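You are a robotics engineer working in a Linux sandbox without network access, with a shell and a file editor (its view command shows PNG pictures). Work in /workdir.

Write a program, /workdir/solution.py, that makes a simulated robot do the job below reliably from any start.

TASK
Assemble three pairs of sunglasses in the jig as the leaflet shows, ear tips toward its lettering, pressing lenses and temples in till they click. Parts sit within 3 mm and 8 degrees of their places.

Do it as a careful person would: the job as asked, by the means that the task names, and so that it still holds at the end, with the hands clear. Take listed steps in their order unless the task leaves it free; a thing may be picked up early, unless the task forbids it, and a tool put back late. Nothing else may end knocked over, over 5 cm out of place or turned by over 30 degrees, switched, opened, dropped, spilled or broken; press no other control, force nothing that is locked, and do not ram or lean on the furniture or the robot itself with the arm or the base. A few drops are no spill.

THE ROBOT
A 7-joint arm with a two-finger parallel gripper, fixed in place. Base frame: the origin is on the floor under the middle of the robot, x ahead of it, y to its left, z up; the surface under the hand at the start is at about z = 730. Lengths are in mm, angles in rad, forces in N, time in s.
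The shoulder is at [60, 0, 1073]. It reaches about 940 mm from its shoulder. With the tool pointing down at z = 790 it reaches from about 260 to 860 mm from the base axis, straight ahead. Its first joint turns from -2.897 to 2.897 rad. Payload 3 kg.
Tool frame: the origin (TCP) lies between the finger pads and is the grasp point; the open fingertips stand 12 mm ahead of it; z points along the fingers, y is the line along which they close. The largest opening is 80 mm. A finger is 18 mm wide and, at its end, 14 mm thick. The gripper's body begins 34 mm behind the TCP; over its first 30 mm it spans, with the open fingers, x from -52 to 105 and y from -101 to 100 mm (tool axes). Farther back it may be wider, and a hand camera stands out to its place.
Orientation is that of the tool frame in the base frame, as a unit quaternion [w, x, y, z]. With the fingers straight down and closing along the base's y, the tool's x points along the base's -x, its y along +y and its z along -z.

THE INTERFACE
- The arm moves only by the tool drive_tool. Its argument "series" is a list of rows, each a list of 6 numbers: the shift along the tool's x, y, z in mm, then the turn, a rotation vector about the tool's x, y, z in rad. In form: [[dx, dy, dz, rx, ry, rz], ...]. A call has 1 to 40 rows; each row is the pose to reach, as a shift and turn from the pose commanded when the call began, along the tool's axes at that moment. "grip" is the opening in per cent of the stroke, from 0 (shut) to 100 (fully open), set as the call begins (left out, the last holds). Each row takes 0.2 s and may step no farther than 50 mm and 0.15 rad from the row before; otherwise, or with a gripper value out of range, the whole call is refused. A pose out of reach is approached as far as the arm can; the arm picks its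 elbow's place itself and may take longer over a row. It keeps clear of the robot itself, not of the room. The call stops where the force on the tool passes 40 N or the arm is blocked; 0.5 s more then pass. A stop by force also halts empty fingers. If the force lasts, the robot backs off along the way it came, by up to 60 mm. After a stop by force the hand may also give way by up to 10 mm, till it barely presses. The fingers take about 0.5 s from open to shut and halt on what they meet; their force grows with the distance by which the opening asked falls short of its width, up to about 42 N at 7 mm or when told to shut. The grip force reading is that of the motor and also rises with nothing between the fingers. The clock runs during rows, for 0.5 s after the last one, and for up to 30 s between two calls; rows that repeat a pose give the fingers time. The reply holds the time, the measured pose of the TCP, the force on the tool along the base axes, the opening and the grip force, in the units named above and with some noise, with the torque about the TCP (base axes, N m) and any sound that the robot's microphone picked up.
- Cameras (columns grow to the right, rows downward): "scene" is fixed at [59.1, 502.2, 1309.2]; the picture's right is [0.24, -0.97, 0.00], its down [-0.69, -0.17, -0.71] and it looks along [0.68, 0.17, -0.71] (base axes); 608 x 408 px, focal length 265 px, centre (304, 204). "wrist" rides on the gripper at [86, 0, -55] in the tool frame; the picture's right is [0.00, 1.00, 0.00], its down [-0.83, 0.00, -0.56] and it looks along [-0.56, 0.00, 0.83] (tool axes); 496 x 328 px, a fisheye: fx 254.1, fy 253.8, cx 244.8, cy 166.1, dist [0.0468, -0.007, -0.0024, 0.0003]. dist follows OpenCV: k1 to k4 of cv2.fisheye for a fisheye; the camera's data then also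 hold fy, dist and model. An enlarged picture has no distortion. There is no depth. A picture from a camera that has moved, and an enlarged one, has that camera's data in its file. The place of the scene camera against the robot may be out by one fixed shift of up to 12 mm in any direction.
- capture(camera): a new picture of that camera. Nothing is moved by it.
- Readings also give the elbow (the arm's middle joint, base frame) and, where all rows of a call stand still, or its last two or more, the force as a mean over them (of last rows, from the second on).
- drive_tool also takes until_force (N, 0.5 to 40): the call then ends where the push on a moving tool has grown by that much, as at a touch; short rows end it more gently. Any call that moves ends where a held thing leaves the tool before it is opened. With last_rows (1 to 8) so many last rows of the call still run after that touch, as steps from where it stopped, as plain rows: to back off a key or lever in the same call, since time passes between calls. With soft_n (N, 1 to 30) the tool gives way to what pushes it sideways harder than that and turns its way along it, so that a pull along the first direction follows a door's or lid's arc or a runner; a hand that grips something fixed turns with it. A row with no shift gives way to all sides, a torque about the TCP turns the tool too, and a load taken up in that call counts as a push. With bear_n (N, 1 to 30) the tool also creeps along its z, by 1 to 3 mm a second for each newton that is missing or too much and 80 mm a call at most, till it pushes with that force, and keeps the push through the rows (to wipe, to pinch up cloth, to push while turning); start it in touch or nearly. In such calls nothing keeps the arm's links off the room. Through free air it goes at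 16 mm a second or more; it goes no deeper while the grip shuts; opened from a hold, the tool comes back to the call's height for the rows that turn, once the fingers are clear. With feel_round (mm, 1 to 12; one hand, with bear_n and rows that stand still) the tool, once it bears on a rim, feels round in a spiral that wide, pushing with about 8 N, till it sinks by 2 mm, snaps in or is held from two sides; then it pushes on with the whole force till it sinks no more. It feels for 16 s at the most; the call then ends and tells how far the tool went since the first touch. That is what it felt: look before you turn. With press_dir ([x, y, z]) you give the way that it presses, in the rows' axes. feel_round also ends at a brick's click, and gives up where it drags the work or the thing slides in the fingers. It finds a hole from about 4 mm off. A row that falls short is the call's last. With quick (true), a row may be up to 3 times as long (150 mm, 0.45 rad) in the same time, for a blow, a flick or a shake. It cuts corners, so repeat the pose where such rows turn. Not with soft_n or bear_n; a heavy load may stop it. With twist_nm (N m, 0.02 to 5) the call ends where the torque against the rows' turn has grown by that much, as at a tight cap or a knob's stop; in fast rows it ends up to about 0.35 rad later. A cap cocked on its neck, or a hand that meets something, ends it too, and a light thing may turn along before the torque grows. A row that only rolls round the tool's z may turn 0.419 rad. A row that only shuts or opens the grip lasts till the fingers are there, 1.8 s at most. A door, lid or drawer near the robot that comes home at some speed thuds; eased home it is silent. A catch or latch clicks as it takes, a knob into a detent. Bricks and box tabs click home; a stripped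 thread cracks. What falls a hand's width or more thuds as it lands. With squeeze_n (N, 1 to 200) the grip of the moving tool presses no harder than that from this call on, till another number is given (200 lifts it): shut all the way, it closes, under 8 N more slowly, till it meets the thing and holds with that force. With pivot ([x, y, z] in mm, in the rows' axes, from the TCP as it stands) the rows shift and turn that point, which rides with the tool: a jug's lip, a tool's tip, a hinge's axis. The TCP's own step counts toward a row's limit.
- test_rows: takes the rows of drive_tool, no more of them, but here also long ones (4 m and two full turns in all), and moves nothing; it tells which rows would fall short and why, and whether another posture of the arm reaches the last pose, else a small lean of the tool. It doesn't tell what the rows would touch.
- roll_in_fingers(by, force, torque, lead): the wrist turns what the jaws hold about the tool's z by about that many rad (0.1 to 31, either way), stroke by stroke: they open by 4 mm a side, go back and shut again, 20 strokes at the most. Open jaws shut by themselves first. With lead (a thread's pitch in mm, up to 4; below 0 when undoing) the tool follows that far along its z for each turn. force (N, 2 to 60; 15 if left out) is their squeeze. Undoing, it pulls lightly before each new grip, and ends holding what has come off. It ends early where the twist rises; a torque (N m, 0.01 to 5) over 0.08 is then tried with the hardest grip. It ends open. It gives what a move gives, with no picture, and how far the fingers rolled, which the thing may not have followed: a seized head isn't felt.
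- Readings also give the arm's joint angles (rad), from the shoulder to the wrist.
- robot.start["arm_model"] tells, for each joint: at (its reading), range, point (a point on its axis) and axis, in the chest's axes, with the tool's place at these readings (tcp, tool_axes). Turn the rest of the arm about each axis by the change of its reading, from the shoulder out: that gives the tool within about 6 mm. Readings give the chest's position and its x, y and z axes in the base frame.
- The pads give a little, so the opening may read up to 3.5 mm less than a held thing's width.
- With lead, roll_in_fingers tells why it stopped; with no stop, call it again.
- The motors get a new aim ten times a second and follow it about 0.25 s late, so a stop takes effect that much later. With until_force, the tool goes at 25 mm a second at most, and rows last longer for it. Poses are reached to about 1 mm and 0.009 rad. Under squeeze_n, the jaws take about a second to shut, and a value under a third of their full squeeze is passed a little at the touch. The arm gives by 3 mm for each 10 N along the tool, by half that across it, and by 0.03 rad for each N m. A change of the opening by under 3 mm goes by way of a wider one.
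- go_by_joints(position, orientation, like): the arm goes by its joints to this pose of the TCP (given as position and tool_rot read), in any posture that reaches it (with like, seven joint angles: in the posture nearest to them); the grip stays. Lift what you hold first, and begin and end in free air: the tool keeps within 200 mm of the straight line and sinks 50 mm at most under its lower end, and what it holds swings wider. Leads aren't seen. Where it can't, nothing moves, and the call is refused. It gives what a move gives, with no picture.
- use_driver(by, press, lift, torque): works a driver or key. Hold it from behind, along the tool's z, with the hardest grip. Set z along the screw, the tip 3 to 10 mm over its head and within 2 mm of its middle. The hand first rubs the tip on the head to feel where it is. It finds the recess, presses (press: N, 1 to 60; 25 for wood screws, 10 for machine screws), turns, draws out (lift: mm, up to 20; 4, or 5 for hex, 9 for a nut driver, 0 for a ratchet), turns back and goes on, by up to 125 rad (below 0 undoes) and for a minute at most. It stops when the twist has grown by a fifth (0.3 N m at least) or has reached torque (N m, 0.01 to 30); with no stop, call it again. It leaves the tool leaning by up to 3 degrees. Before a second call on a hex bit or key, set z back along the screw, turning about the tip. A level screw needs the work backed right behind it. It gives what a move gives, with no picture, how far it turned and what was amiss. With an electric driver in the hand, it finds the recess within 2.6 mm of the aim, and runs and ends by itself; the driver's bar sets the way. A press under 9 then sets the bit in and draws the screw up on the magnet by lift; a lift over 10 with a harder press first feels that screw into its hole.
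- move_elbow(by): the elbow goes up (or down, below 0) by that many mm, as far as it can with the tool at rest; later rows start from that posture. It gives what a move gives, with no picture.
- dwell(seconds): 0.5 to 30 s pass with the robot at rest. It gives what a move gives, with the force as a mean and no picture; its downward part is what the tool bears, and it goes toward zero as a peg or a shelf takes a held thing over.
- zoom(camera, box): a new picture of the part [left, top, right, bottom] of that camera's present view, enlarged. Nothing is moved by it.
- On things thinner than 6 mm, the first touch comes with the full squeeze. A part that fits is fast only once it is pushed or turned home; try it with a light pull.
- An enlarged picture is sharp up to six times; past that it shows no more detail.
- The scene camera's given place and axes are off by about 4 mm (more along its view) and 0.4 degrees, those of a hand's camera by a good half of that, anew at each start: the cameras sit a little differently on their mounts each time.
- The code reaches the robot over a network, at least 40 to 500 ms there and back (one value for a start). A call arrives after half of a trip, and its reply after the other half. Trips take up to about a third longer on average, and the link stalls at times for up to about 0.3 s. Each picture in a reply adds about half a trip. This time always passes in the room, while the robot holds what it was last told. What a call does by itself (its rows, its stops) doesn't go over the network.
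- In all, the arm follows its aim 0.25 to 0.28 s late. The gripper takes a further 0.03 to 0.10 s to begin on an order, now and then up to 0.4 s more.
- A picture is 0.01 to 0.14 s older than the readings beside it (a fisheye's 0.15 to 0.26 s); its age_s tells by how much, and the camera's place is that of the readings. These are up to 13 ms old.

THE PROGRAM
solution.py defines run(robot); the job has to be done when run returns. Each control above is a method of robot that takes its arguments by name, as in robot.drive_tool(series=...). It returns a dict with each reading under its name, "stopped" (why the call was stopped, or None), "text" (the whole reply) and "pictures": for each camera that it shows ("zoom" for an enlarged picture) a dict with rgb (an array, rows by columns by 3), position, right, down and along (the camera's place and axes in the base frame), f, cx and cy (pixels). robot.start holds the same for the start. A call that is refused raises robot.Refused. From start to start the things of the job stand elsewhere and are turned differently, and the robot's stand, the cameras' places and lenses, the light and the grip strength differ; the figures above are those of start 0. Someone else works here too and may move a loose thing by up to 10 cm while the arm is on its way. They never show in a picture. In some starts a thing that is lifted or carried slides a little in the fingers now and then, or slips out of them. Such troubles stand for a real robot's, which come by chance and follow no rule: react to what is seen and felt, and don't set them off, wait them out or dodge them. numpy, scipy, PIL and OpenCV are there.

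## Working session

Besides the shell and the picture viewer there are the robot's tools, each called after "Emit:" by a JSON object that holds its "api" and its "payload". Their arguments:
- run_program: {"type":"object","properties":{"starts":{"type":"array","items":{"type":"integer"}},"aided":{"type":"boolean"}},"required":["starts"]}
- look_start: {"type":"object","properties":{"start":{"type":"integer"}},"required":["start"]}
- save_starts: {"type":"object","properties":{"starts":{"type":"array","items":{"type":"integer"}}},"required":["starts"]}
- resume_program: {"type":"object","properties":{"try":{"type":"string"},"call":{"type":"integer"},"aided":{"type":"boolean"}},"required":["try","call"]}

Start 0 reads:
clock: 0.0
position: [419.5, 282.7, 1076.2]
tool_rot: [0.0, 0.0, 1.0, 0.0]
ft_force: [-0.7, 0.3, -1.0]
wrist_torque: [-0.01, -0.01, -0.01]
gripper_width: 80.1
gripper_force: 0.1
joint angles: [0.641, -0.274, 0.023, 2.356, 0.007, 1.058, 0.66]
elbow: [53.0, -0.3, 1398.1]
chest position: [0.0, 0.1, 1072.9]
chest axes: [[1.0, 0.0004, 0.0], [-0.0004, 1.0, 0.0], [0.0, 0.0, 1.0]]
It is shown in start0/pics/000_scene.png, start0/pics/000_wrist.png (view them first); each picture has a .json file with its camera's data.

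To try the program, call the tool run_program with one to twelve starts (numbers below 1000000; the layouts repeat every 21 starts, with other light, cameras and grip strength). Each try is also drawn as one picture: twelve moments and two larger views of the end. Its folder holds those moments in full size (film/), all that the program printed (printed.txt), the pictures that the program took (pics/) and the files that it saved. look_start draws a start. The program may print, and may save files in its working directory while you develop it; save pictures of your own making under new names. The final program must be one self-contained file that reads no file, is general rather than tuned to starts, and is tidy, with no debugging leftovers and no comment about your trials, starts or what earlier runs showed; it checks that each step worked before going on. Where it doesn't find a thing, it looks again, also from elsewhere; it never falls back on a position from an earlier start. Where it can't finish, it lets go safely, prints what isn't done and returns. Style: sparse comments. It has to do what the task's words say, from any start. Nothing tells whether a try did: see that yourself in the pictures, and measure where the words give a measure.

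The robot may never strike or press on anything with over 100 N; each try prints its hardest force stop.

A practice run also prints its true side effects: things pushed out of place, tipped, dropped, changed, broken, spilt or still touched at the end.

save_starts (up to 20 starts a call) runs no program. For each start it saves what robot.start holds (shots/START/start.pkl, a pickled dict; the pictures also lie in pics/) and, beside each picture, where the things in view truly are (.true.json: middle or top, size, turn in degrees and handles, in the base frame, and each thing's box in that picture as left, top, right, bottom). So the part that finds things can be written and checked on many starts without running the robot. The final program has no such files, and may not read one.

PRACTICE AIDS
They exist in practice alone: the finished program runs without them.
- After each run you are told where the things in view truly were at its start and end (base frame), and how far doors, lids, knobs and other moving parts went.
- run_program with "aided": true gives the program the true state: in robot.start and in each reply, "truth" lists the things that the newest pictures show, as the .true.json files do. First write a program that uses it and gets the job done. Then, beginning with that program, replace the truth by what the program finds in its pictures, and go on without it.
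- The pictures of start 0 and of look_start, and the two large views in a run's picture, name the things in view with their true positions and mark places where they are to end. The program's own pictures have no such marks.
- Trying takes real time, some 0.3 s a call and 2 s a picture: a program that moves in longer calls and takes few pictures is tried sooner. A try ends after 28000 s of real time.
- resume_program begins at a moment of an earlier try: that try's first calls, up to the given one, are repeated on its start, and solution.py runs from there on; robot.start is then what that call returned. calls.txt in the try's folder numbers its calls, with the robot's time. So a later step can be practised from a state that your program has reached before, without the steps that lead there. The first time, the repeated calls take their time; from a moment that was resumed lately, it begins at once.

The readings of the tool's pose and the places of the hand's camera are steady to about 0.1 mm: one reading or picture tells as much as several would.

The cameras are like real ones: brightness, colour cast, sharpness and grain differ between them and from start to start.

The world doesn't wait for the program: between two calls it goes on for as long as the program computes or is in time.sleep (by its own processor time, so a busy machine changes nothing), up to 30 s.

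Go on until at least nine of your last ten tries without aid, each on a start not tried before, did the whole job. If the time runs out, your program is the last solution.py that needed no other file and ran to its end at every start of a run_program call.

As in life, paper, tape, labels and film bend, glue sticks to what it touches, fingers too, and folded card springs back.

```bash
cd /workdir; ls -laR . | head -50; cat start0/pics/*.json; nproc; free -g; python3 -c "import cv2, scipy, numpy; print(cv2.__version__, scipy.__version__, numpy.__version__)"
```

```text
.:
total 16
drwxr-xr-x  4 agent agent 4096 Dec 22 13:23 .
drwxr-xr-x 22 root  root  4096 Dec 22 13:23 ..
drwxr-xr-x  2 agent agent 4096 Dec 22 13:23 pics
drwxr-xr-x  3 agent agent 4096 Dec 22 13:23 start0

./pics:
total 8
drwxr-xr-x 2 agent agent 4096 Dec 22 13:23 .
drwxr-xr-x 4 agent agent 4096 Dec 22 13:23 ..

./start0:
total 12
drwxr-xr-x 3 agent agent 4096 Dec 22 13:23 .
drwxr-xr-x 4 agent agent 4096 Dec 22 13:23 ..
drwxr-xr-x 2 agent agent 4096 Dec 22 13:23 pics

./start0/pics:
total 624
drwxr-xr-x 2 agent agent   4096 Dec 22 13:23 .
drwxr-xr-x 3 agent agent   4096 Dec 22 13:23 ..
-rw-r--r-- 1 agent agent    195 Jan  1  1970 000_scene.json
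-rw-r--r-- 1 agent agent 390125 Jan  1  1970 000_scene.png
-rw-r--r-- 1 agent agent    270 Jan  1  1970 000_wrist.json
-rw-r--r-- 1 agent agent 228118 Jan  1  1970 000_wrist.png
{"position": [59.1, 502.2, 1309.2], "right": [0.2414, -0.9704, 0.0], "down": [-0.6881, -0.1711, -0.7051], "along": [0.6843, 0.1702, -0.7091], "f": 265.2, "cx": 304.0, "cy": 204.0, "age_s": 0.032}{"position": [333.7, 282.0, 1131.0], "right": [-0.0016, 1.0, -0.0005], "down": [0.8268, 0.0017, 0.5624], "along": [0.5624, 0.0004, -0.8268], "f": 254.1, "cx": 244.8, "cy": 166.1, "fy": 253.8, "dist": [0.0468, -0.007, -0.0024, 0.0003], "model": "fisheye", "age_s": 0.196}2
               total        used        free      shared  buff/cache   available
Mem:               3           0           3           0           0           3
Swap:              0           0           0
4.12.0 1.16.1 2.3.5
```

View /workdir/start0/pics/000_scene.png

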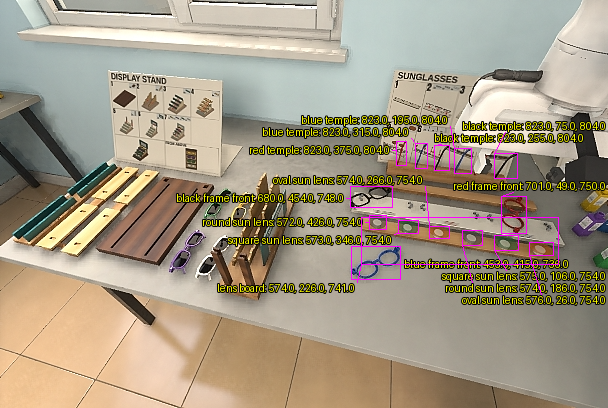

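View /workdir/start0/pics/000_wrist.png

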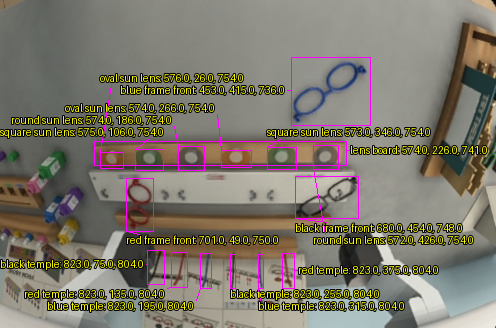

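Emit:
{"api": "save_starts", "payload": {"starts": [0,1,2,3,4,5,6,7,8,9,10,11,12,13,14,15,16,17,18,19]}}

```text
shots/0: start.pkl, pics/000_scene.true.json, pics/000_wrist.true.json
shots/1: start.pkl, pics/000_scene.true.json, pics/000_wrist.true.json
shots/2: start.pkl, pics/000_scene.true.json, pics/000_wrist.true.json
shots/3: start.pkl, pics/000_scene.true.json, pics/000_wrist.true.json
shots/4: start.pkl, pics/000_scene.true.json, pics/000_wrist.true.json
shots/5: start.pkl, pics/000_scene.true.json, pics/000_wrist.true.json
shots/6: start.pkl, pics/000_scene.true.json, pics/000_wrist.true.json
shots/7: start.pkl, pics/000_scene.true.json, pics/000_wrist.true.json
shots/8: start.pkl, pics/000_scene.true.json, pics/000_wrist.true.json
shots/9: start.pkl, pics/000_scene.true.json, pics/000_wrist.true.json
shots/10: start.pkl, pics/000_scene.true.json, pics/000_wrist.true.json
shots/11: start.pkl, pics/000_scene.true.json, pics/000_wrist.true.json
shots/12: start.pkl, pics/000_scene.true.json, pics/000_wrist.true.json
shots/13: start.pkl, pics/000_scene.true.json, pics/000_wrist.true.json
shots/14: start.pkl, pics/000_scene.true.json, pics/000_wrist.true.json
shots/15: start.pkl, pics/000_scene.true.json, pics/000_wrist.true.json
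shots/16: start.pkl, pics/000_scene.true.json, pics/000_wrist.true.json
shots/17: start.pkl, pics/000_scene.true.json, pics/000_wrist.true.json
shots/18: start.pkl, pics/000_scene.true.json, pics/000_wrist.true.json
shots/19: start.pkl, pics/000_scene.true.json, pics/000_wrist.true.json
```

Emit:
{"api": "look_start", "payload": {"start": 1}}

```text
clock: 0.0
position: [419.5, 244.0, 1012.0]
tool_rot: [0.0, 0.0, 1.0, 0.0]
ft_force: [0.0, -0.3, -0.3]
wrist_torque: [0.03, 0.01, 0.0]
gripper_width: 80.0
gripper_force: 0.0
joint angles: [0.595, -0.264, 0.002, 2.524, 0.0, 0.881, 0.595]
elbow: [58.4, -1.5, 1400.2]
chest position: [0.1, -0.0, 1073.0]
chest axes: [[1.0, 0.0004, 0.0], [-0.0004, 1.0, 0.0], [0.0, 0.0, 1.0]]
pictures: runs/002_start1/pics/000_scene.png, runs/002_start1/pics/000_wrist.png
```

```bash
cd /workdir; ls shots/0 shots/0/pics; cat shots/0/pics/000_scene.true.json; echo; cat shots/0/pics/000_wrist.true.json; python3 -c "
import pickle
d=pickle.load(open('shots/0/start.pkl','rb'))
for k,v in d.items():
    if k=='pictures':
        for c,p in v.items(): print(c,{a:(b if a!='rgb' else b.shape) for a,b in p.items()})
    else: print(k,v)
"
```

```text
shots/0:
pics
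start.pkl

shots/0/pics:
000_scene.json
000_scene.png
000_scene.true.json
000_wrist.json
000_wrist.png
000_wrist.true.json
{"time_s": 0.0, "things": [{"name": "black frame front", "centre": [680.0, 454.0, 748.0], "size": [145.0, 48.0, 13.0], "yaw": 130.0, "tilt": 0, "foot_top_z": [742.0, 755.0], "box": [350, 186, 392, 207]}, {"name": "red frame front", "centre": [701.0, 49.0, 750.0], "size": [145.0, 53.0, 13.0], "yaw": 162.0, "tilt": 1, "foot_top_z": [742.0, 758.0], "box": [501, 196, 526, 233]}, {"name": "blue frame front", "centre": [453.0, 415.0, 736.0], "size": [145.0, 41.0, 13.0], "yaw": -48.0, "tilt": 0, "foot_top_z": [730.0, 743.0], "box": [351, 246, 400, 279]}, {"name": "square sun lens", "centre": [573.0, 346.0, 754.0], "size": [50.0, 40.0, 4.0], "yaw": -89.0, "tilt": 0, "foot_top_z": [752.0, 756.0], "box": [398, 220, 418, 233]}, {"name": "square sun lens", "centre": [575.0, 106.0, 754.0], "size": [50.0, 40.0, 4.0], "yaw": -89.0, "tilt": 0, "foot_top_z": [752.0, 756.0], "box": [494, 235, 518, 250]}, {"name": "round sun lens", "centre": [572.0, 426.0, 754.0], "size": [46.0, 46.0, 4.0], "yaw": -89.0, "tilt": 0, "foot_top_z": [752.0, 756.0], "box": [369, 215, 386, 229]}, {"name": "round sun lens", "centre": [574.0, 186.0, 754.0], "size": [46.0, 46.0, 4.0], "yaw": -89.0, "tilt": 0, "foot_top_z": [752.0, 756.0], "box": [462, 230, 482, 245]}, {"name": "oval sun lens", "centre": [574.0, 266.0, 754.0], "size": [50.0, 34.0, 4.0], "yaw": -89.0, "tilt": 0, "foot_top_z": [752.0, 756.0], "box": [429, 226, 449, 238]}, {"name": "oval sun lens", "centre": [576.0, 26.0, 754.0], "size": [50.0, 34.0, 4.0], "yaw": -89.0, "tilt": 0, "foot_top_z": [752.0, 756.0], "box": [529, 242, 553, 255]}, {"name": "black temple", "centre": [823.0, 255.0, 804.0], "size": [4.0, 29.0, 137.0], "yaw":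 -90.0, "tilt": 2, "foot_top_z": [735.0, 873.0], "box": [434, 145, 449, 170]}, {"name": "black temple", "centre": [823.0, 75.0, 804.0], "size": [4.0, 29.0, 137.0], "yaw": -90.0, "tilt": 2, "foot_top_z": [735.0, 873.0], "box": [494, 153, 517, 178]}, {"name": "red temple", "centre": [823.0, 375.0, 804.0], "size": [4.0, 29.0, 137.0], "yaw": -90.0, "tilt": 2, "foot_top_z": [735.0, 873.0], "box": [396, 141, 406, 165]}, {"name": "red temple", "centre": [823.0, 135.0, 804.0], "size": [4.0, 29.0, 137.0], "yaw": -90.0, "tilt": 2, "foot_top_z": [735.0, 873.0]}, {"name": "blue temple", "centre": [823.0, 315.0, 804.0], "size": [4.0, 29.0, 137.0], "yaw": -90.0, "tilt": 2, "foot_top_z": [735.0, 873.0], "box": [415, 143, 427, 168]}, {"name": "blue temple", "centre": [823.0, 195.0, 804.0], "size": [4.0, 29.0, 137.0], "yaw": -90.0, "tilt": 2, "foot_top_z": [735.0, 873.0], "box": [454, 148, 471, 173]}, {"name": "lens board", "centre": [574.0, 226.0, 741.0], "size": [480.0, 44.0, 22.0], "yaw": -89.0, "tilt": 0, "foot_top_z": [730.0, 752.0], "box": [361, 217, 558, 264]}]}
{"time_s": 0.0, "things": [{"name": "black frame front", "centre": [680.0, 454.0, 748.0], "size": [145.0, 48.0, 13.0], "yaw": 130.0, "tilt": 0, "foot_top_z": [742.0, 755.0], "box": [295, 176, 358, 218]}, {"name": "red frame front", "centre": [701.0, 49.0, 750.0], "size": [145.0, 53.0, 13.0], "yaw": 162.0, "tilt": 1, "foot_top_z": [742.0, 758.0], "box": [126, 178, 153, 231]}, {"name": "blue frame front", "centre": [453.0, 415.0, 736.0], "size": [145.0, 41.0, 13.0], "yaw": -48.0, "tilt": 0, "foot_top_z": [730.0, 743.0], "box": [291, 57, 370, 125]}, {"name": "square sun lens", "centre": [573.0, 346.0, 754.0], "size": [50.0, 40.0, 4.0], "yaw": -89.0, "tilt": 0, "foot_top_z": [752.0, 756.0], "box": [267, 147, 296, 169]}, {"name":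 "square sun lens", "centre": [575.0, 106.0, 754.0], "size": [50.0, 40.0, 4.0], "yaw": -89.0, "tilt": 0, "foot_top_z": [752.0, 756.0], "box": [135, 149, 163, 170]}, {"name": "round sun lens", "centre": [572.0, 426.0, 754.0], "size": [46.0, 46.0, 4.0], "yaw": -89.0, "tilt": 0, "foot_top_z": [752.0, 756.0], "box": [313, 145, 338, 169]}, {"name": "round sun lens", "centre": [574.0, 186.0, 754.0], "size": [46.0, 46.0, 4.0], "yaw": -89.0, "tilt": 0, "foot_top_z": [752.0, 756.0], "box": [178, 146, 204, 170]}, {"name": "oval sun lens", "centre": [574.0, 266.0, 754.0], "size": [50.0, 34.0, 4.0], "yaw": -89.0, "tilt": 0, "foot_top_z": [752.0, 756.0], "box": [221, 150, 251, 167]}, {"name": "oval sun lens", "centre": [576.0, 26.0, 754.0], "size": [50.0, 34.0, 4.0], "yaw": -89.0, "tilt": 0, "foot_top_z": [752.0, 756.0], "box": [100, 152, 123, 168]}, {"name": "black temple", "centre": [823.0, 255.0, 804.0], "size": [4.0, 29.0, 137.0], "yaw": -90.0, "tilt": 2, "foot_top_z": [735.0, 873.0], "box": [230, 254, 235, 288]}, {"name": "black temple", "centre": [823.0, 75.0, 804.0], "size": [4.0, 29.0, 137.0], "yaw": -90.0, "tilt": 2, "foot_top_z": [735.0, 873.0], "box": [147, 250, 164, 284]}, {"name": "red temple", "centre": [823.0, 375.0, 804.0], "size": [4.0, 29.0, 137.0], "yaw": -90.0, "tilt": 2, "foot_top_z": [735.0, 873.0], "box": [282, 253, 294, 288]}, {"name": "red temple", "centre": [823.0, 135.0, 804.0], "size": [4.0, 29.0, 137.0], "yaw": -90.0, "tilt": 2, "foot_top_z": [735.0, 873.0], "box": [171, 252, 187, 287]}, {"name": "blue temple", "centre": [823.0, 315.0, 804.0], "size": [4.0, 29.0, 137.0], "yaw": -90.0, "tilt": 2, "foot_top_z": [735.0, 873.0], "box": [258, 254, 263, 288]}, {"name": "blue temple", "centre": [823.0, 195.0, 804.0], "size": [4.0, 29.0, 137.0], "yaw": -90.0, "tilt":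 2, "foot_top_z": [735.0, 873.0], "box": [200, 253, 211, 288]}, {"name": "lens board", "centre": [574.0, 226.0, 741.0], "size": [480.0, 44.0, 22.0], "yaw": -89.0, "tilt": 0, "foot_top_z": [730.0, 752.0], "box": [94, 141, 346, 165]}]}stopped None
text clock: 0.0
position: [419.5, 282.7, 1076.2]
tool_rot: [0.0, 0.0, 1.0, 0.0]
ft_force: [-0.7, 0.3, -1.0]
wrist_torque: [-0.01, -0.01, -0.01]
gripper_width: 80.1
gripper_force: 0.1
joint angles: [0.641, -0.274, 0.023, 2.356, 0.007, 1.058, 0.66]
elbow: [53.0, -0.3, 1398.1]
chest position: [0.0, 0.1, 1072.9]
chest axes: [[1.0, 0.0004, 0.0], [-0.0004, 1.0, 0.0], [0.0, 0.0, 1.0]]
clock 0.0
position [419.5, 282.7, 1076.2]
tool_rot [0.0, 0.0, 1.0, 0.0]
ft_force [-0.7, 0.3, -1.0]
wrist_torque [-0.01, -0.01, -0.01]
gripper_width 80.1
gripper_force 0.1
joint angles [0.641, -0.274, 0.023, 2.356, 0.007, 1.058, 0.66]
elbow [53.0, -0.3, 1398.1]
chest position [0.0, 0.1, 1072.9]
chest axes [[1.0, 0.0004, 0.0], [-0.0004, 1.0, 0.0], [0.0, 0.0, 1.0]]
scene {'position': array([  59.1,  502.2, 1309.2]), 'right': array([ 0.2414, -0.9704,  0.    ]), 'down': array([-0.6881, -0.1711, -0.7051]), 'along': array([ 0.6843,  0.1702, -0.7091]), 'f': 265.2, 'cx': 304.0, 'cy': 204.0, 'age_s': 0.032, 'rgb': (408, 608, 3)}
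wrist {'position': array([ 333.7,  282. , 1131. ]), 'right': array([-1.6e-03,  1.0e+00, -5.0e-04]), 'down': array([0.8268, 0.0017, 0.5624]), 'along': array([ 5.624e-01,  4.000e-04, -8.268e-01]), 'f': 254.1, 'cx': 244.8, 'cy': 166.1, 'fy': 253.8, 'dist': array([ 0.0468, -0.007 , -0.0024,  0.0003]), 'model': 'fisheye', 'age_s': 0.196, 'rgb': (328, 496, 3)}
arm_model {'at': [0.64106, -0.27367, 0.02339, 2.35672, 0.00716, 1.05837, 0.65956], 'range': [[-2.86234, 2.86234], [-1.72788, 1.72788], [-2.86234, 2.86234], [0.10472, 3.03687], [-2.86234, 2.86234], [-0.57596, 3.12414], [-3.64774, 2.07694]], 'point': [[60.0, 0.0, 0.0], [60.0, 0.0, 0.0], [-8.5, -51.1, 304.2], [54.0, -2.0, 326.5], [350.0, 228.5, 210.2], [350.0, 228.5, 210.2], [419.5, 282.4, 103.2]], 'axis': [[0.0, 0.0, 1.0], [-0.598, 0.8015, 0.0], [-0.2166, -0.1616, 0.9628], [-0.616, 0.7878, -0.0063], [0.6886, 0.5345, -0.4901], [-0.6132, 0.79, 0.0], [0.0001, 0.0001, -1.0]], 'slides': [False, False, False, False, False, False, False], 'tcp': [419.6, 282.4, 3.2], 'tool_axes': [[-1.0, -0.0005, -0.0001], [-0.0005, 1.0, 0.0001], [0.0001, 0.0001, -1.0]]}
```

View /workdir/runs/002_start1/pics/000_scene.png

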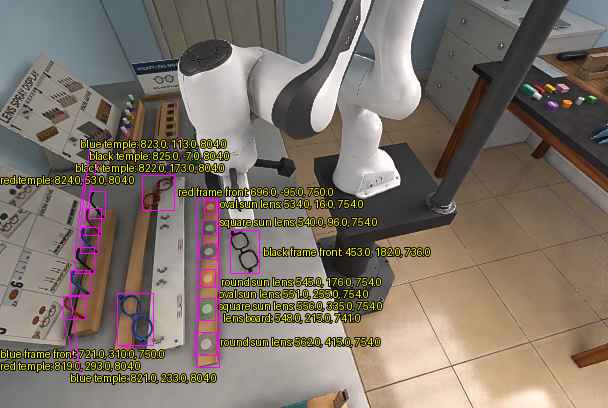

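View /workdir/runs/002_start1/pics/000_wrist.png

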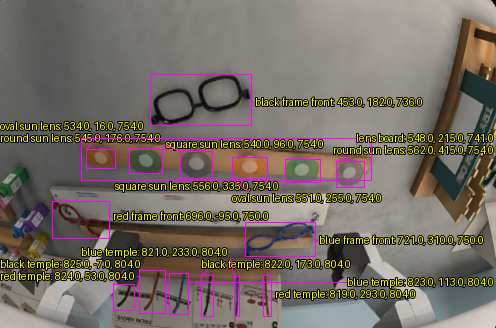

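```bash
cd /workdir; mkdir -p dev view; cat > dev/survey.py <<'E'
import json,pickle,numpy as np,cv2
ims=[];sc=[]
for s in range(20):
    d=pickle.load(open(f'shots/{s}/start.pkl','rb'))
    T={}
    for c in('scene','wrist'):
        for t in json.load(open(f'shots/{s}/pics/000_{c}.true.json'))['things']:
            T[(t['name'],tuple(t['centre']))]=t
    print('== start',s,d['position'],d['tool_rot'],'scene',d['pictures']['scene']['position'],d['pictures']['scene']['f'],d['pictures']['scene']['rgb'].shape,'wrist',d['pictures']['wrist']['f'],d['pictures']['wrist']['rgb'].shape,d['pictures']['wrist'].get('model'),np.round(d['pictures']['wrist']['position']-np.array(d['position']),1),d['chest position'])
    for k,t in T.items():
        if 'frame' in k[0] or 'board' in k[0]: print('   ',t['name'],t['centre'],t['size'],t['yaw'],t['tilt'],t['foot_top_z'])
    tm=sorted([t for k,t in T.items() if 'temple' in k[0]],key=lambda t:t['centre'][1])
    print('    temples',[(t['name'].split()[0],t['centre'],t['yaw']) for t in tm])
    tm=sorted([t for k,t in T.items() if 'sun lens' in k[0]],key=lambda t:t['centre'][1])
    print('    lenses',[(t['name'].split()[0],t['yaw']) for t in tm])
    print('    other',[k for k in T if not any(w in k[0] for w in('frame','board','temple','sun lens'))])
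    ims.append(cv2.resize(d['pictures']['wrist']['rgb'],(496,328)));sc.append(cv2.resize(d['pictures']['scene']['rgb'],(496,328)))
for n,a in(('w',ims),('s',sc)):
    cv2.imwrite(f'view/m_{n}.png',np.vstack([np.hstack(a[i*4:i*4+4]) for i in range(5)])[:,:,::-1])
E
python3 dev/survey.py
```

```text
== start 0 [419.5, 282.7, 1076.2] [0.0, 0.0, 1.0, 0.0] scene [  59.1  502.2 1309.2] 265.2 (408, 608, 3) wrist 254.1 (328, 496, 3) fisheye [-85.8  -0.7  54.8] [0.0, 0.1, 1072.9]
    black frame front [680.0, 454.0, 748.0] [145.0, 48.0, 13.0] 130.0 0 [742.0, 755.0]
    red frame front [701.0, 49.0, 750.0] [145.0, 53.0, 13.0] 162.0 1 [742.0, 758.0]
    blue frame front [453.0, 415.0, 736.0] [145.0, 41.0, 13.0] -48.0 0 [730.0, 743.0]
    lens board [574.0, 226.0, 741.0] [480.0, 44.0, 22.0] -89.0 0 [730.0, 752.0]
    temples [('black', [823.0, 75.0, 804.0], -90.0), ('red', [823.0, 135.0, 804.0], -90.0), ('blue', [823.0, 195.0, 804.0], -90.0), ('black', [823.0, 255.0, 804.0], -90.0), ('blue', [823.0, 315.0, 804.0], -90.0), ('red', [823.0, 375.0, 804.0], -90.0)]
    lenses [('oval', -89.0), ('square', -89.0), ('round', -89.0), ('oval', -89.0), ('square', -89.0), ('round', -89.0)]
    other []
== start 1 [419.5, 244.0, 1012.0] [0.0, 0.0, 1.0, 0.0] scene [ 397.9  641.8 1459. ] 298.1 (408, 608, 3) wrist 254.1 (328, 496, 3) fisheye [-85.4   0.1  54.6] [0.1, -0.0, 1073.0]
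    black frame front [453.0, 182.0, 736.0] [145.0, 48.0, 13.0] -75.0 0 [730.0, 743.0]
    red frame front [696.0, -95.0, 750.0] [145.0, 53.0, 13.0] 58.0 2 [742.0, 758.0]
    blue frame front [721.0, 310.0, 750.0] [145.0, 41.0, 13.0] -63.0 3 [741.0, 759.0]
    lens board [548.0, 215.0, 741.0] [480.0, 44.0, 22.0] -94.0 0 [730.0, 752.0]
    temples [('black', [825.0, -7.0, 804.0], -89.0), ('red', [824.0, 53.0, 804.0], -89.0), ('blue', [823.0, 113.0, 804.0], -89.0), ('black', [822.0, 173.0, 804.0], -89.0), ('blue', [821.0, 233.0, 804.0], -89.0), ('red', [819.0, 293.0, 804.0], -89.0)]
    lenses [('oval', -94.0), ('square', -94.0), ('round', -94.0), ('oval', -94.0), ('square', -94.0), ('round', -94.0)]
    other []
== start 2 [536.7, -93.8, 1009.7] [0.0, 0.0, 1.0, 0.0] scene [  56.2  495.6 1458.4] 273.8 (408, 608, 3) wrist 254.1 (328, 496, 3) fisheye [-85.1   0.1  54.6] [-0.0, 0.1, 1073.0]
    black frame front [715.0, 279.0, 750.0] [145.0, 48.0, 13.0] 138.0 1 [742.0, 758.0]
    red frame front [729.0, 67.0, 750.0] [145.0, 53.0, 13.0] 104.0 23 [727.0, 773.0]
    blue frame front [675.0, 473.0, 750.0] [145.0, 41.0, 13.0] -26.0 1 [742.0, 757.0]
    temples [('black', [823.0, 125.0, 804.0], -90.0), ('red', [823.0, 185.0, 804.0], -90.0), ('blue', [823.0, 245.0, 804.0], -90.0), ('black', [823.0, 305.0, 804.0], -90.0), ('blue', [823.0, 365.0, 804.0], -90.0), ('red', [823.0, 425.0, 804.0], -90.0)]
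    lenses [('oval', -87.0), ('square', -87.0), ('round', -87.0), ('oval', -87.0), ('square', -87.0), ('round', -87.0)]
    other [('green bottle', (580.0, -70.0, 768.0))]
== start 3 [466.9, 132.1, 1040.3] [0.0, 0.0, 1.0, 0.0] scene [ 227.9 -640.7 1473.5] 242.0 (408, 608, 3) wrist 254.1 (328, 496, 3) fisheye [-85.7   0.2  54.6] [-0.0, 0.2, 1073.2]
    black frame front [662.0, 138.0, 748.0] [145.0, 48.0, 13.0] -69.0 0 [742.0, 755.0]
    red frame front [665.0, -34.0, 748.0] [145.0, 53.0, 13.0] 107.0 0 [742.0, 755.0]
    blue frame front [755.0, 443.0, 745.0] [145.0, 41.0, 13.0] 57.0 28 [730.0, 761.0]
    lens board [505.0, 173.0, 741.0] [480.0, 44.0, 22.0] -102.0 0 [730.0, 752.0]
    temples [('black', [810.0, -8.0, 804.0], -92.0), ('red', [812.0, 52.0, 804.0], -92.0), ('blue', [815.0, 112.0, 804.0], -92.0), ('black', [817.0, 172.0, 804.0], -92.0), ('blue', [819.0, 232.0, 804.0], -92.0), ('red', [822.0, 292.0, 804.0], -92.0)]
    lenses [('oval', -102.0), ('square', -102.0), ('round', -102.0), ('oval', -102.0), ('square', -102.0), ('round', -102.0)]
    other []
== start 4 [264.3, 418.8, 990.9] [0.0, 0.0, 1.0, 0.0] scene [ 403.4  645.5 1457.3] 240.7 (408, 608, 3) wrist 254.1 (328, 496, 3) fisheye [-85.6   0.2  54.8] [0.1, -0.1, 1073.0]
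    black frame front [440.0, 355.0, 736.0] [145.0, 48.0, 13.0] 115.0 0 [730.0, 743.0]
    red frame front [753.0, -50.0, 750.0] [145.0, 53.0, 13.0] 179.0 0 [744.0, 757.0]
    blue frame front [728.0, 238.0, 750.0] [145.0, 41.0, 13.0] 113.0 0 [744.0, 757.0]
    temples [('black', [823.0, 75.0, 804.0], -90.0), ('red', [823.0, 135.0, 804.0], -90.0), ('blue', [823.0, 195.0, 804.0], -90.0), ('black', [823.0, 255.0, 804.0], -90.0), ('blue', [823.0, 315.0, 804.0], -90.0), ('red', [823.0, 375.0, 804.0], -90.0)]
    lenses [('oval', -91.0), ('square', -91.0), ('round', -91.0), ('oval', -91.0), ('square', -91.0), ('round', -91.0)]
    other [('forked post', (312.0, 692.0, 804.0))]
== start 5 [278.8, 406.9, 1003.5] [0.0, 0.0, 1.0, 0.0] scene [ 400.7  639.8 1300.8] 283.7 (408, 608, 3) wrist 254.1 (328, 496, 3) fisheye [-85.6   0.4  54.5] [-0.3, 0.1, 1072.9]
    black frame front [725.0, 178.0, 745.0] [145.0, 48.0, 13.0] 96.0 18 [729.0, 760.0]
    red frame front [787.0, -82.0, 749.0] [145.0, 53.0, 13.0] 5.0 19 [726.0, 772.0]
    blue frame front [756.0, 344.0, 750.0] [145.0, 41.0, 13.0] -88.0 0 [744.0, 757.0]
    temples [('black', [823.0, 25.0, 804.0], -90.0), ('red', [823.0, 85.0, 804.0], -90.0), ('blue', [823.0, 145.0, 804.0], -90.0), ('black', [823.0, 205.0, 804.0], -90.0), ('blue', [823.0, 265.0, 804.0], -90.0), ('red', [823.0, 325.0, 804.0], -90.0)]
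    lenses [('oval', -96.0), ('square', -96.0), ('round', -96.0), ('oval', -96.0), ('square', -96.0), ('round', -96.0)]
    other [('forked post', (312.0, 642.0, 804.0))]
== start 6 [498.0, 95.5, 973.3] [0.0, 0.0, 1.0, 0.0] scene [ 230.3 -642.  1306.7] 260.2 (408, 608, 3) wrist 254.1 (328, 496, 3) fisheye [-85.8  -0.4  54.9] [0.0, -0.2, 1072.9]
    black frame front [695.0, 170.0, 750.0] [145.0, 48.0, 13.0] -37.0 1 [742.0, 758.0]
    red frame front [726.0, 2.0, 750.0] [145.0, 53.0, 13.0] -104.0 2 [742.0, 758.0]
    blue frame front [694.0, 360.0, 750.0] [145.0, 41.0, 13.0] -7.0 1 [742.0, 758.0]
    temples [('black', [823.0, 50.0, 804.0], -87.0), ('red', [820.0, 110.0, 804.0], -87.0), ('blue', [816.0, 169.0, 804.0], -87.0), ('black', [813.0, 229.0, 804.0], -87.0), ('blue', [809.0, 289.0, 804.0], -87.0), ('red', [806.0, 349.0, 804.0], -87.0)]
    lenses [('oval', -97.0), ('square', -97.0), ('round', -97.0), ('oval', -97.0), ('square', -97.0), ('round', -97.0)]
    other [('green bottle', (580.0, -120.0, 768.0))]
== start 7 [486.1, 163.2, 1013.7] [0.0, 0.0, 1.0, 0.0] scene [  56.1 -642.7 1460. ] 289.8 (408, 608, 3) wrist 254.1 (328, 496, 3) fisheye [-85.5   0.1  54.5] [-0.1, -0.1, 1073.0]
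    black frame front [748.0, 79.0, 750.0] [145.0, 48.0, 13.0] -103.0 0 [744.0, 757.0]
    red frame front [661.0, -145.0, 748.0] [145.0, 53.0, 13.0] -121.0 0 [742.0, 755.0]
    blue frame front [743.0, 287.0, 748.0] [145.0, 41.0, 13.0] -111.0 10 [728.0, 769.0]
    lens board [521.0, 89.0, 741.0] [480.0, 44.0, 22.0] -87.0 0 [730.0, 752.0]
    temples [('black', [829.0, -128.0, 804.0], -89.0), ('red', [828.0, -68.0, 804.0], -89.0), ('blue', [827.0, -8.0, 804.0], -89.0), ('black', [826.0, 52.0, 804.0], -89.0), ('blue', [825.0, 112.0, 804.0], -89.0), ('red', [824.0, 172.0, 804.0], -89.0)]
    lenses [('oval', -87.0), ('square', -87.0), ('round', -87.0), ('oval', -87.0), ('square', -87.0), ('round', -87.0)]
    other []
== start 8 [521.9, -67.7, 1024.8] [0.0, 0.0, 1.0, 0.0] scene [ 228.3  494.3 1300.6] 264.2 (408, 608, 3) wrist 254.1 (328, 496, 3) fisheye [-85.7   0.5  54.6] [0.0, -0.1, 1073.0]
    black frame front [713.0, 192.0, 750.0] [145.0, 48.0, 13.0] 106.0 2 [742.0, 758.0]
    red frame front [799.0, 11.0, 745.0] [145.0, 53.0, 13.0] 14.0 12 [727.0, 762.0]
    blue frame front [716.0, 494.0, 751.0] [145.0, 41.0, 13.0] 79.0 4 [742.0, 760.0]
    temples [('black', [808.0, 141.0, 804.0], -91.0), ('red', [809.0, 201.0, 804.0], -91.0), ('blue', [810.0, 261.0, 804.0], -91.0), ('black', [810.0, 321.0, 804.0], -91.0), ('blue', [811.0, 381.0, 804.0], -91.0), ('red', [812.0, 441.0, 804.0], -91.0)]
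    lenses [('oval', -80.0), ('square', -80.0), ('round', -80.0), ('oval', -80.0), ('square', -80.0), ('round', -80.0)]
    other [('green bottle', (580.0, -70.0, 768.0))]
== start 9 [449.6, -280.5, 994.5] [0.0, 0.0, 1.0, 0.0] scene [ 226.7  642.6 1309.9] 252.6 (408, 608, 3) wrist 254.1 (328, 496, 3) fisheye [-86.1   0.2  54.3] [-0.1, 0.0, 1072.8]
    black frame front [639.0, 57.0, 748.0] [145.0, 48.0, 13.0] -107.0 0 [742.0, 755.0]
    red frame front [783.0, -168.0, 746.0] [145.0, 53.0, 13.0] -60.0 13 [727.0, 765.0]
    blue frame front [657.0, 395.0, 748.0] [145.0, 41.0, 13.0] -64.0 0 [742.0, 755.0]
    temples [('black', [823.0, -25.0, 804.0], -90.0), ('red', [823.0, 35.0, 804.0], -90.0), ('blue', [823.0, 95.0, 804.0], -90.0), ('black', [823.0, 155.0, 804.0], -90.0), ('blue', [823.0, 215.0, 804.0], -90.0), ('red', [823.0, 275.0, 804.0], -90.0)]
    lenses [('oval', -93.0), ('square', -93.0), ('round', -93.0), ('oval', -93.0), ('square', -93.0), ('round', -93.0)]
    other [('green bottle', (580.0, -220.0, 768.0))]
== start 10 [357.7, 430.5, 1018.0] [0.0, 0.0, 1.0, 0.0] scene [  54.5 -642.3 1459.5] 250.3 (408, 608, 3) wrist 254.1 (328, 496, 3) fisheye [-85.3  -0.3  54.7] [0.0, -0.2, 1073.2]
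    black frame front [701.0, 220.0, 750.0] [145.0, 48.0, 13.0] -167.0 1 [742.0, 758.0]
    red frame front [744.0, 17.0, 750.0] [145.0, 53.0, 13.0] -106.0 0 [744.0, 757.0]
    blue frame front [652.0, 374.0, 748.0] [145.0, 41.0, 13.0] -68.0 0 [742.0, 755.0]
    temples [('red', [823.0, 135.0, 804.0], -90.0), ('blue', [823.0, 195.0, 804.0], -90.0), ('black', [823.0, 255.0, 804.0], -90.0), ('blue', [823.0, 315.0, 804.0], -90.0), ('red', [823.0, 375.0, 804.0], -90.0)]
    lenses [('oval', -89.0), ('square', -89.0), ('round', -89.0), ('oval', -89.0), ('square', -89.0), ('round', -89.0)]
    other [('forked post', (312.0, 692.0, 804.0)), ('mirror sign', (467.0, 683.0, 784.0))]
== start 11 [359.9, -103.8, 1073.3] [0.0, 0.0, 1.0, 0.0] scene [ 223.4  640.1 1310.5] 252.5 (408, 608, 3) wrist 254.1 (328, 496, 3) fisheye [-85.3  -0.3  54.5] [0.0, 0.1, 1073.0]
    black frame front [644.0, 376.0, 748.0] [145.0, 48.0, 13.0] 109.0 0 [742.0, 755.0]
    red frame front [760.0, -74.0, 749.0] [145.0, 53.0, 13.0] 103.0 10 [730.0, 768.0]
    blue frame front [752.0, 306.0, 750.0] [145.0, 41.0, 13.0] 93.0 0 [744.0, 757.0]
    temples [('black', [830.0, 32.0, 804.0], -90.0), ('red', [829.0, 92.0, 804.0], -90.0), ('blue', [829.0, 152.0, 804.0], -90.0), ('black', [828.0, 212.0, 804.0], -90.0), ('blue', [828.0, 272.0, 804.0], -90.0), ('red', [827.0, 332.0, 804.0], -90.0)]
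    lenses [('oval', -87.0), ('square', -87.0), ('round', -87.0), ('oval', -87.0), ('square', -87.0), ('round', -87.0)]
    other [('green bottle', (580.0, -170.0, 768.0))]
== start 12 [437.8, -172.3, 1011.2] [0.0, 0.0, 1.0, 0.0] scene [  58.6  491.7 1303.5] 228.6 (408, 608, 3) wrist 254.1 (328, 496, 3) fisheye [-86.    0.3  54.8] [0.1, -0.2, 1073.1]
    black frame front [457.0, 102.0, 736.0] [145.0, 48.0, 13.0] -106.0 0 [730.0, 743.0]
    red frame front [681.0, -68.0, 750.0] [145.0, 53.0, 13.0] 160.0 1 [742.0, 757.0]
    blue frame front [712.0, 149.0, 750.0] [145.0, 41.0, 13.0] 105.0 2 [742.0, 758.0]
    temples [('black', [827.0, -89.0, 804.0], -87.0), ('red', [824.0, -29.0, 804.0], -87.0), ('blue', [821.0, 31.0, 804.0], -87.0), ('black', [818.0, 91.0, 804.0], -87.0), ('blue', [814.0, 150.0, 804.0], -87.0), ('red', [811.0, 210.0, 804.0], -87.0)]
    lenses [('oval', -90.0), ('square', -90.0), ('round', -90.0), ('oval', -90.0), ('square', -90.0), ('round', -90.0)]
    other [('green bottle', (580.0, -220.0, 768.0))]
== start 13 [472.8, 210.2, 971.4] [0.0, 0.0, 1.0, 0.0] scene [  52.6 -637.9 1304.4] 250.7 (408, 608, 3) wrist 254.1 (328, 496, 3) fisheye [-86.    0.1  54.5] [0.0, 0.1, 1072.9]
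    black frame front [755.0, 125.0, 750.0] [145.0, 48.0, 13.0] -90.0 0 [744.0, 757.0]
    red frame front [707.0, -65.0, 750.0] [145.0, 53.0, 13.0] 162.0 1 [742.0, 758.0]
    blue frame front [677.0, 297.0, 750.0] [145.0, 41.0, 13.0] 7.0 1 [742.0, 757.0]
    lens board [537.0, 156.0, 741.0] [480.0, 44.0, 22.0] -92.0 0 [730.0, 752.0]
    temples [('black', [822.0, -31.0, 804.0], -89.0), ('red', [821.0, 29.0, 804.0], -89.0), ('blue', [820.0, 89.0, 804.0], -89.0), ('black', [819.0, 149.0, 804.0], -89.0), ('blue', [818.0, 209.0, 804.0], -89.0), ('red', [817.0, 269.0, 804.0], -89.0)]
    lenses [('oval', -92.0), ('square', -92.0), ('round', -92.0), ('oval', -92.0), ('square', -92.0), ('round', -92.0)]
    other []
== start 14 [455.9, 242.1, 1008.9] [0.0, 0.0, 1.0, 0.0] scene [ 398.7 -491.2 1468.8] 300.3 (408, 608, 3) wrist 254.1 (328, 496, 3) fisheye [-85.7  -0.1  54.4] [0.1, 0.1, 1073.0]
    black frame front [671.0, 108.0, 749.0] [145.0, 48.0, 13.0] 171.0 1 [742.0, 757.0]
    red frame front [769.0, -137.0, 746.0] [145.0, 53.0, 13.0] -175.0 21 [730.0, 761.0]
    blue frame front [675.0, 325.0, 748.0] [145.0, 41.0, 13.0] 57.0 0 [742.0, 755.0]
    lens board [543.0, 105.0, 741.0] [480.0, 44.0, 22.0] -90.0 0 [730.0, 752.0]
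    temples [('black', [805.0, -58.0, 804.0], -90.0), ('red', [805.0, 2.0, 804.0], -90.0), ('blue', [806.0, 62.0, 804.0], -90.0), ('black', [806.0, 122.0, 804.0], -90.0), ('blue', [806.0, 182.0, 804.0], -90.0), ('red', [807.0, 242.0, 804.0], -90.0)]
    lenses [('oval', -90.0), ('square', -90.0), ('round', -90.0), ('oval', -90.0), ('square', -90.0), ('round', -90.0)]
    other []
== start 15 [463.2, 158.8, 1034.1] [0.0, 0.0, 1.0, 0.0] scene [ 226.2 -639.9 1463.4] 275.6 (408, 608, 3) wrist 254.1 (328, 496, 3) fisheye [-85.3   0.3  54.4] [-0.1, 0.1, 1072.9]
    black frame front [757.0, 17.0, 750.0] [145.0, 48.0, 13.0] -89.0 0 [744.0, 757.0]
    red frame front [648.0, -60.0, 748.0] [145.0, 53.0, 13.0] -101.0 0 [742.0, 755.0]
    blue frame front [756.0, 429.0, 736.0] [145.0, 41.0, 13.0] -69.0 0 [730.0, 743.0]
    lens board [547.0, 228.0, 741.0] [480.0, 44.0, 22.0] -93.0 0 [730.0, 752.0]
    temples [('black', [819.0, -32.0, 804.0], -89.0), ('red', [818.0, 28.0, 804.0], -89.0), ('blue', [817.0, 88.0, 804.0], -89.0), ('black', [816.0, 148.0, 804.0], -89.0), ('blue', [815.0, 208.0, 804.0], -89.0), ('red', [814.0, 268.0, 804.0], -89.0)]
    lenses [('oval', -93.0), ('square', -93.0), ('round', -93.0), ('oval', -93.0), ('square', -93.0), ('round', -93.0)]
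    other []
== start 16 [393.0, 398.7, 1009.0] [0.0, 0.0, 1.0, 0.0] scene [ 230.3 -645.7 1462. ] 205.1 (408, 608, 3) wrist 254.1 (328, 496, 3) fisheye [-85.8  -0.3  54.9] [0.1, 0.0, 1073.1]
    black frame front [763.0, 218.0, 750.0] [145.0, 48.0, 13.0] -91.0 0 [744.0, 757.0]
    red frame front [721.0, -7.0, 750.0] [145.0, 53.0, 13.0] -33.0 2 [742.0, 758.0]
    blue frame front [700.0, 444.0, 747.0] [145.0, 41.0, 13.0] 76.0 21 [727.0, 766.0]
    lens board [508.0, 197.0, 741.0] [480.0, 44.0, 22.0] -93.0 0 [730.0, 752.0]
    temples [('red', [823.0, 135.0, 804.0], -90.0), ('blue', [823.0, 195.0, 804.0], -90.0), ('black', [823.0, 255.0, 804.0], -90.0), ('blue', [823.0, 315.0, 804.0], -90.0), ('red', [823.0, 375.0, 804.0], -90.0)]
    lenses [('oval', -93.0), ('square', -93.0), ('round', -93.0), ('oval', -93.0), ('square', -93.0), ('round', -93.0)]
    other [('forked post', (312.0, 692.0, 804.0))]
== start 17 [455.8, 286.4, 1055.7] [0.0, 0.0, 1.0, 0.0] scene [ 229.9 -642.9 1473.4] 257.1 (408, 608, 3) wrist 254.1 (328, 496, 3) fisheye [-86.2   0.4  54.3] [-0.0, -0.0, 1073.2]
    black frame front [676.0, 211.0, 750.0] [145.0, 48.0, 13.0] -5.0 1 [742.0, 757.0]
    red frame front [710.0, -9.0, 750.0] [145.0, 53.0, 13.0] 131.0 4 [741.0, 759.0]
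    blue frame front [699.0, 462.0, 747.0] [145.0, 41.0, 13.0] -96.0 26 [728.0, 765.0]
    lens board [520.0, 284.0, 741.0] [480.0, 44.0, 22.0] -91.0 0 [730.0, 752.0]
    temples [('black', [812.0, 96.0, 804.0], -92.0), ('red', [814.0, 156.0, 804.0], -92.0), ('blue', [817.0, 216.0, 804.0], -92.0), ('black', [819.0, 276.0, 804.0], -92.0), ('blue', [821.0, 336.0, 804.0], -92.0), ('red', [823.0, 396.0, 804.0], -92.0)]
    lenses [('oval', -91.0), ('square', -91.0), ('round', -91.0), ('oval', -91.0), ('square', -91.0), ('round', -91.0)]
    other []
== start 18 [382.0, 85.9, 1060.8] [0.0, 0.0, 1.0, 0.0] scene [  60.4 -643.7 1463.9] 307.9 (408, 608, 3) wrist 254.1 (328, 496, 3) fisheye [-85.5  -0.3  54.5] [-0.1, -0.1, 1073.1]
    black frame front [719.0, 134.0, 750.0] [145.0, 48.0, 13.0] 80.0 2 [742.0, 758.0]
    red frame front [623.0, 30.0, 748.0] [145.0, 53.0, 13.0] -84.0 0 [742.0, 755.0]
    blue frame front [665.0, 406.0, 748.0] [145.0, 41.0, 13.0] -110.0 0 [742.0, 755.0]
    lens board [540.0, 265.0, 741.0] [480.0, 44.0, 22.0] -92.0 0 [730.0, 752.0]
    temples [('black', [807.0, 51.0, 804.0], -90.0), ('red', [807.0, 111.0, 804.0], -90.0), ('blue', [807.0, 171.0, 804.0], -90.0), ('black', [807.0, 231.0, 804.0], -90.0), ('blue', [807.0, 291.0, 804.0], -90.0), ('red', [806.0, 351.0, 804.0], -90.0)]
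    lenses [('oval', -92.0), ('square', -92.0), ('round', -92.0), ('oval', -92.0), ('square', -92.0), ('round', -92.0)]
    other []
== start 19 [509.8, -110.1, 1025.2] [0.0, 0.0, 1.0, 0.0] scene [ 226.7  493.9 1299.6] 255.0 (408, 608, 3) wrist 254.1 (328, 496, 3) fisheye [-85.8  -0.3  54.9] [0.1, -0.0, 1073.1]
    black frame front [751.0, 209.0, 750.0] [145.0, 48.0, 13.0] -90.0 0 [744.0, 757.0]
    red frame front [620.0, 136.0, 748.0] [145.0, 53.0, 13.0] -90.0 0 [742.0, 755.0]
    blue frame front [745.0, 469.0, 748.0] [145.0, 41.0, 13.0] -168.0 20 [726.0, 770.0]
    temples [('black', [822.0, 70.0, 804.0], -88.0), ('red', [820.0, 130.0, 804.0], -88.0), ('blue', [818.0, 190.0, 804.0], -88.0), ('black', [816.0, 249.0, 804.0], -88.0), ('blue', [813.0, 309.0, 804.0], -88.0), ('red', [811.0, 369.0, 804.0], -88.0)]
    lenses [('oval', -97.0), ('square', -97.0), ('round', -97.0), ('oval', -97.0), ('square', -97.0), ('round', -97.0)]
    other [('green bottle', (580.0, -120.0, 768.0))]
```

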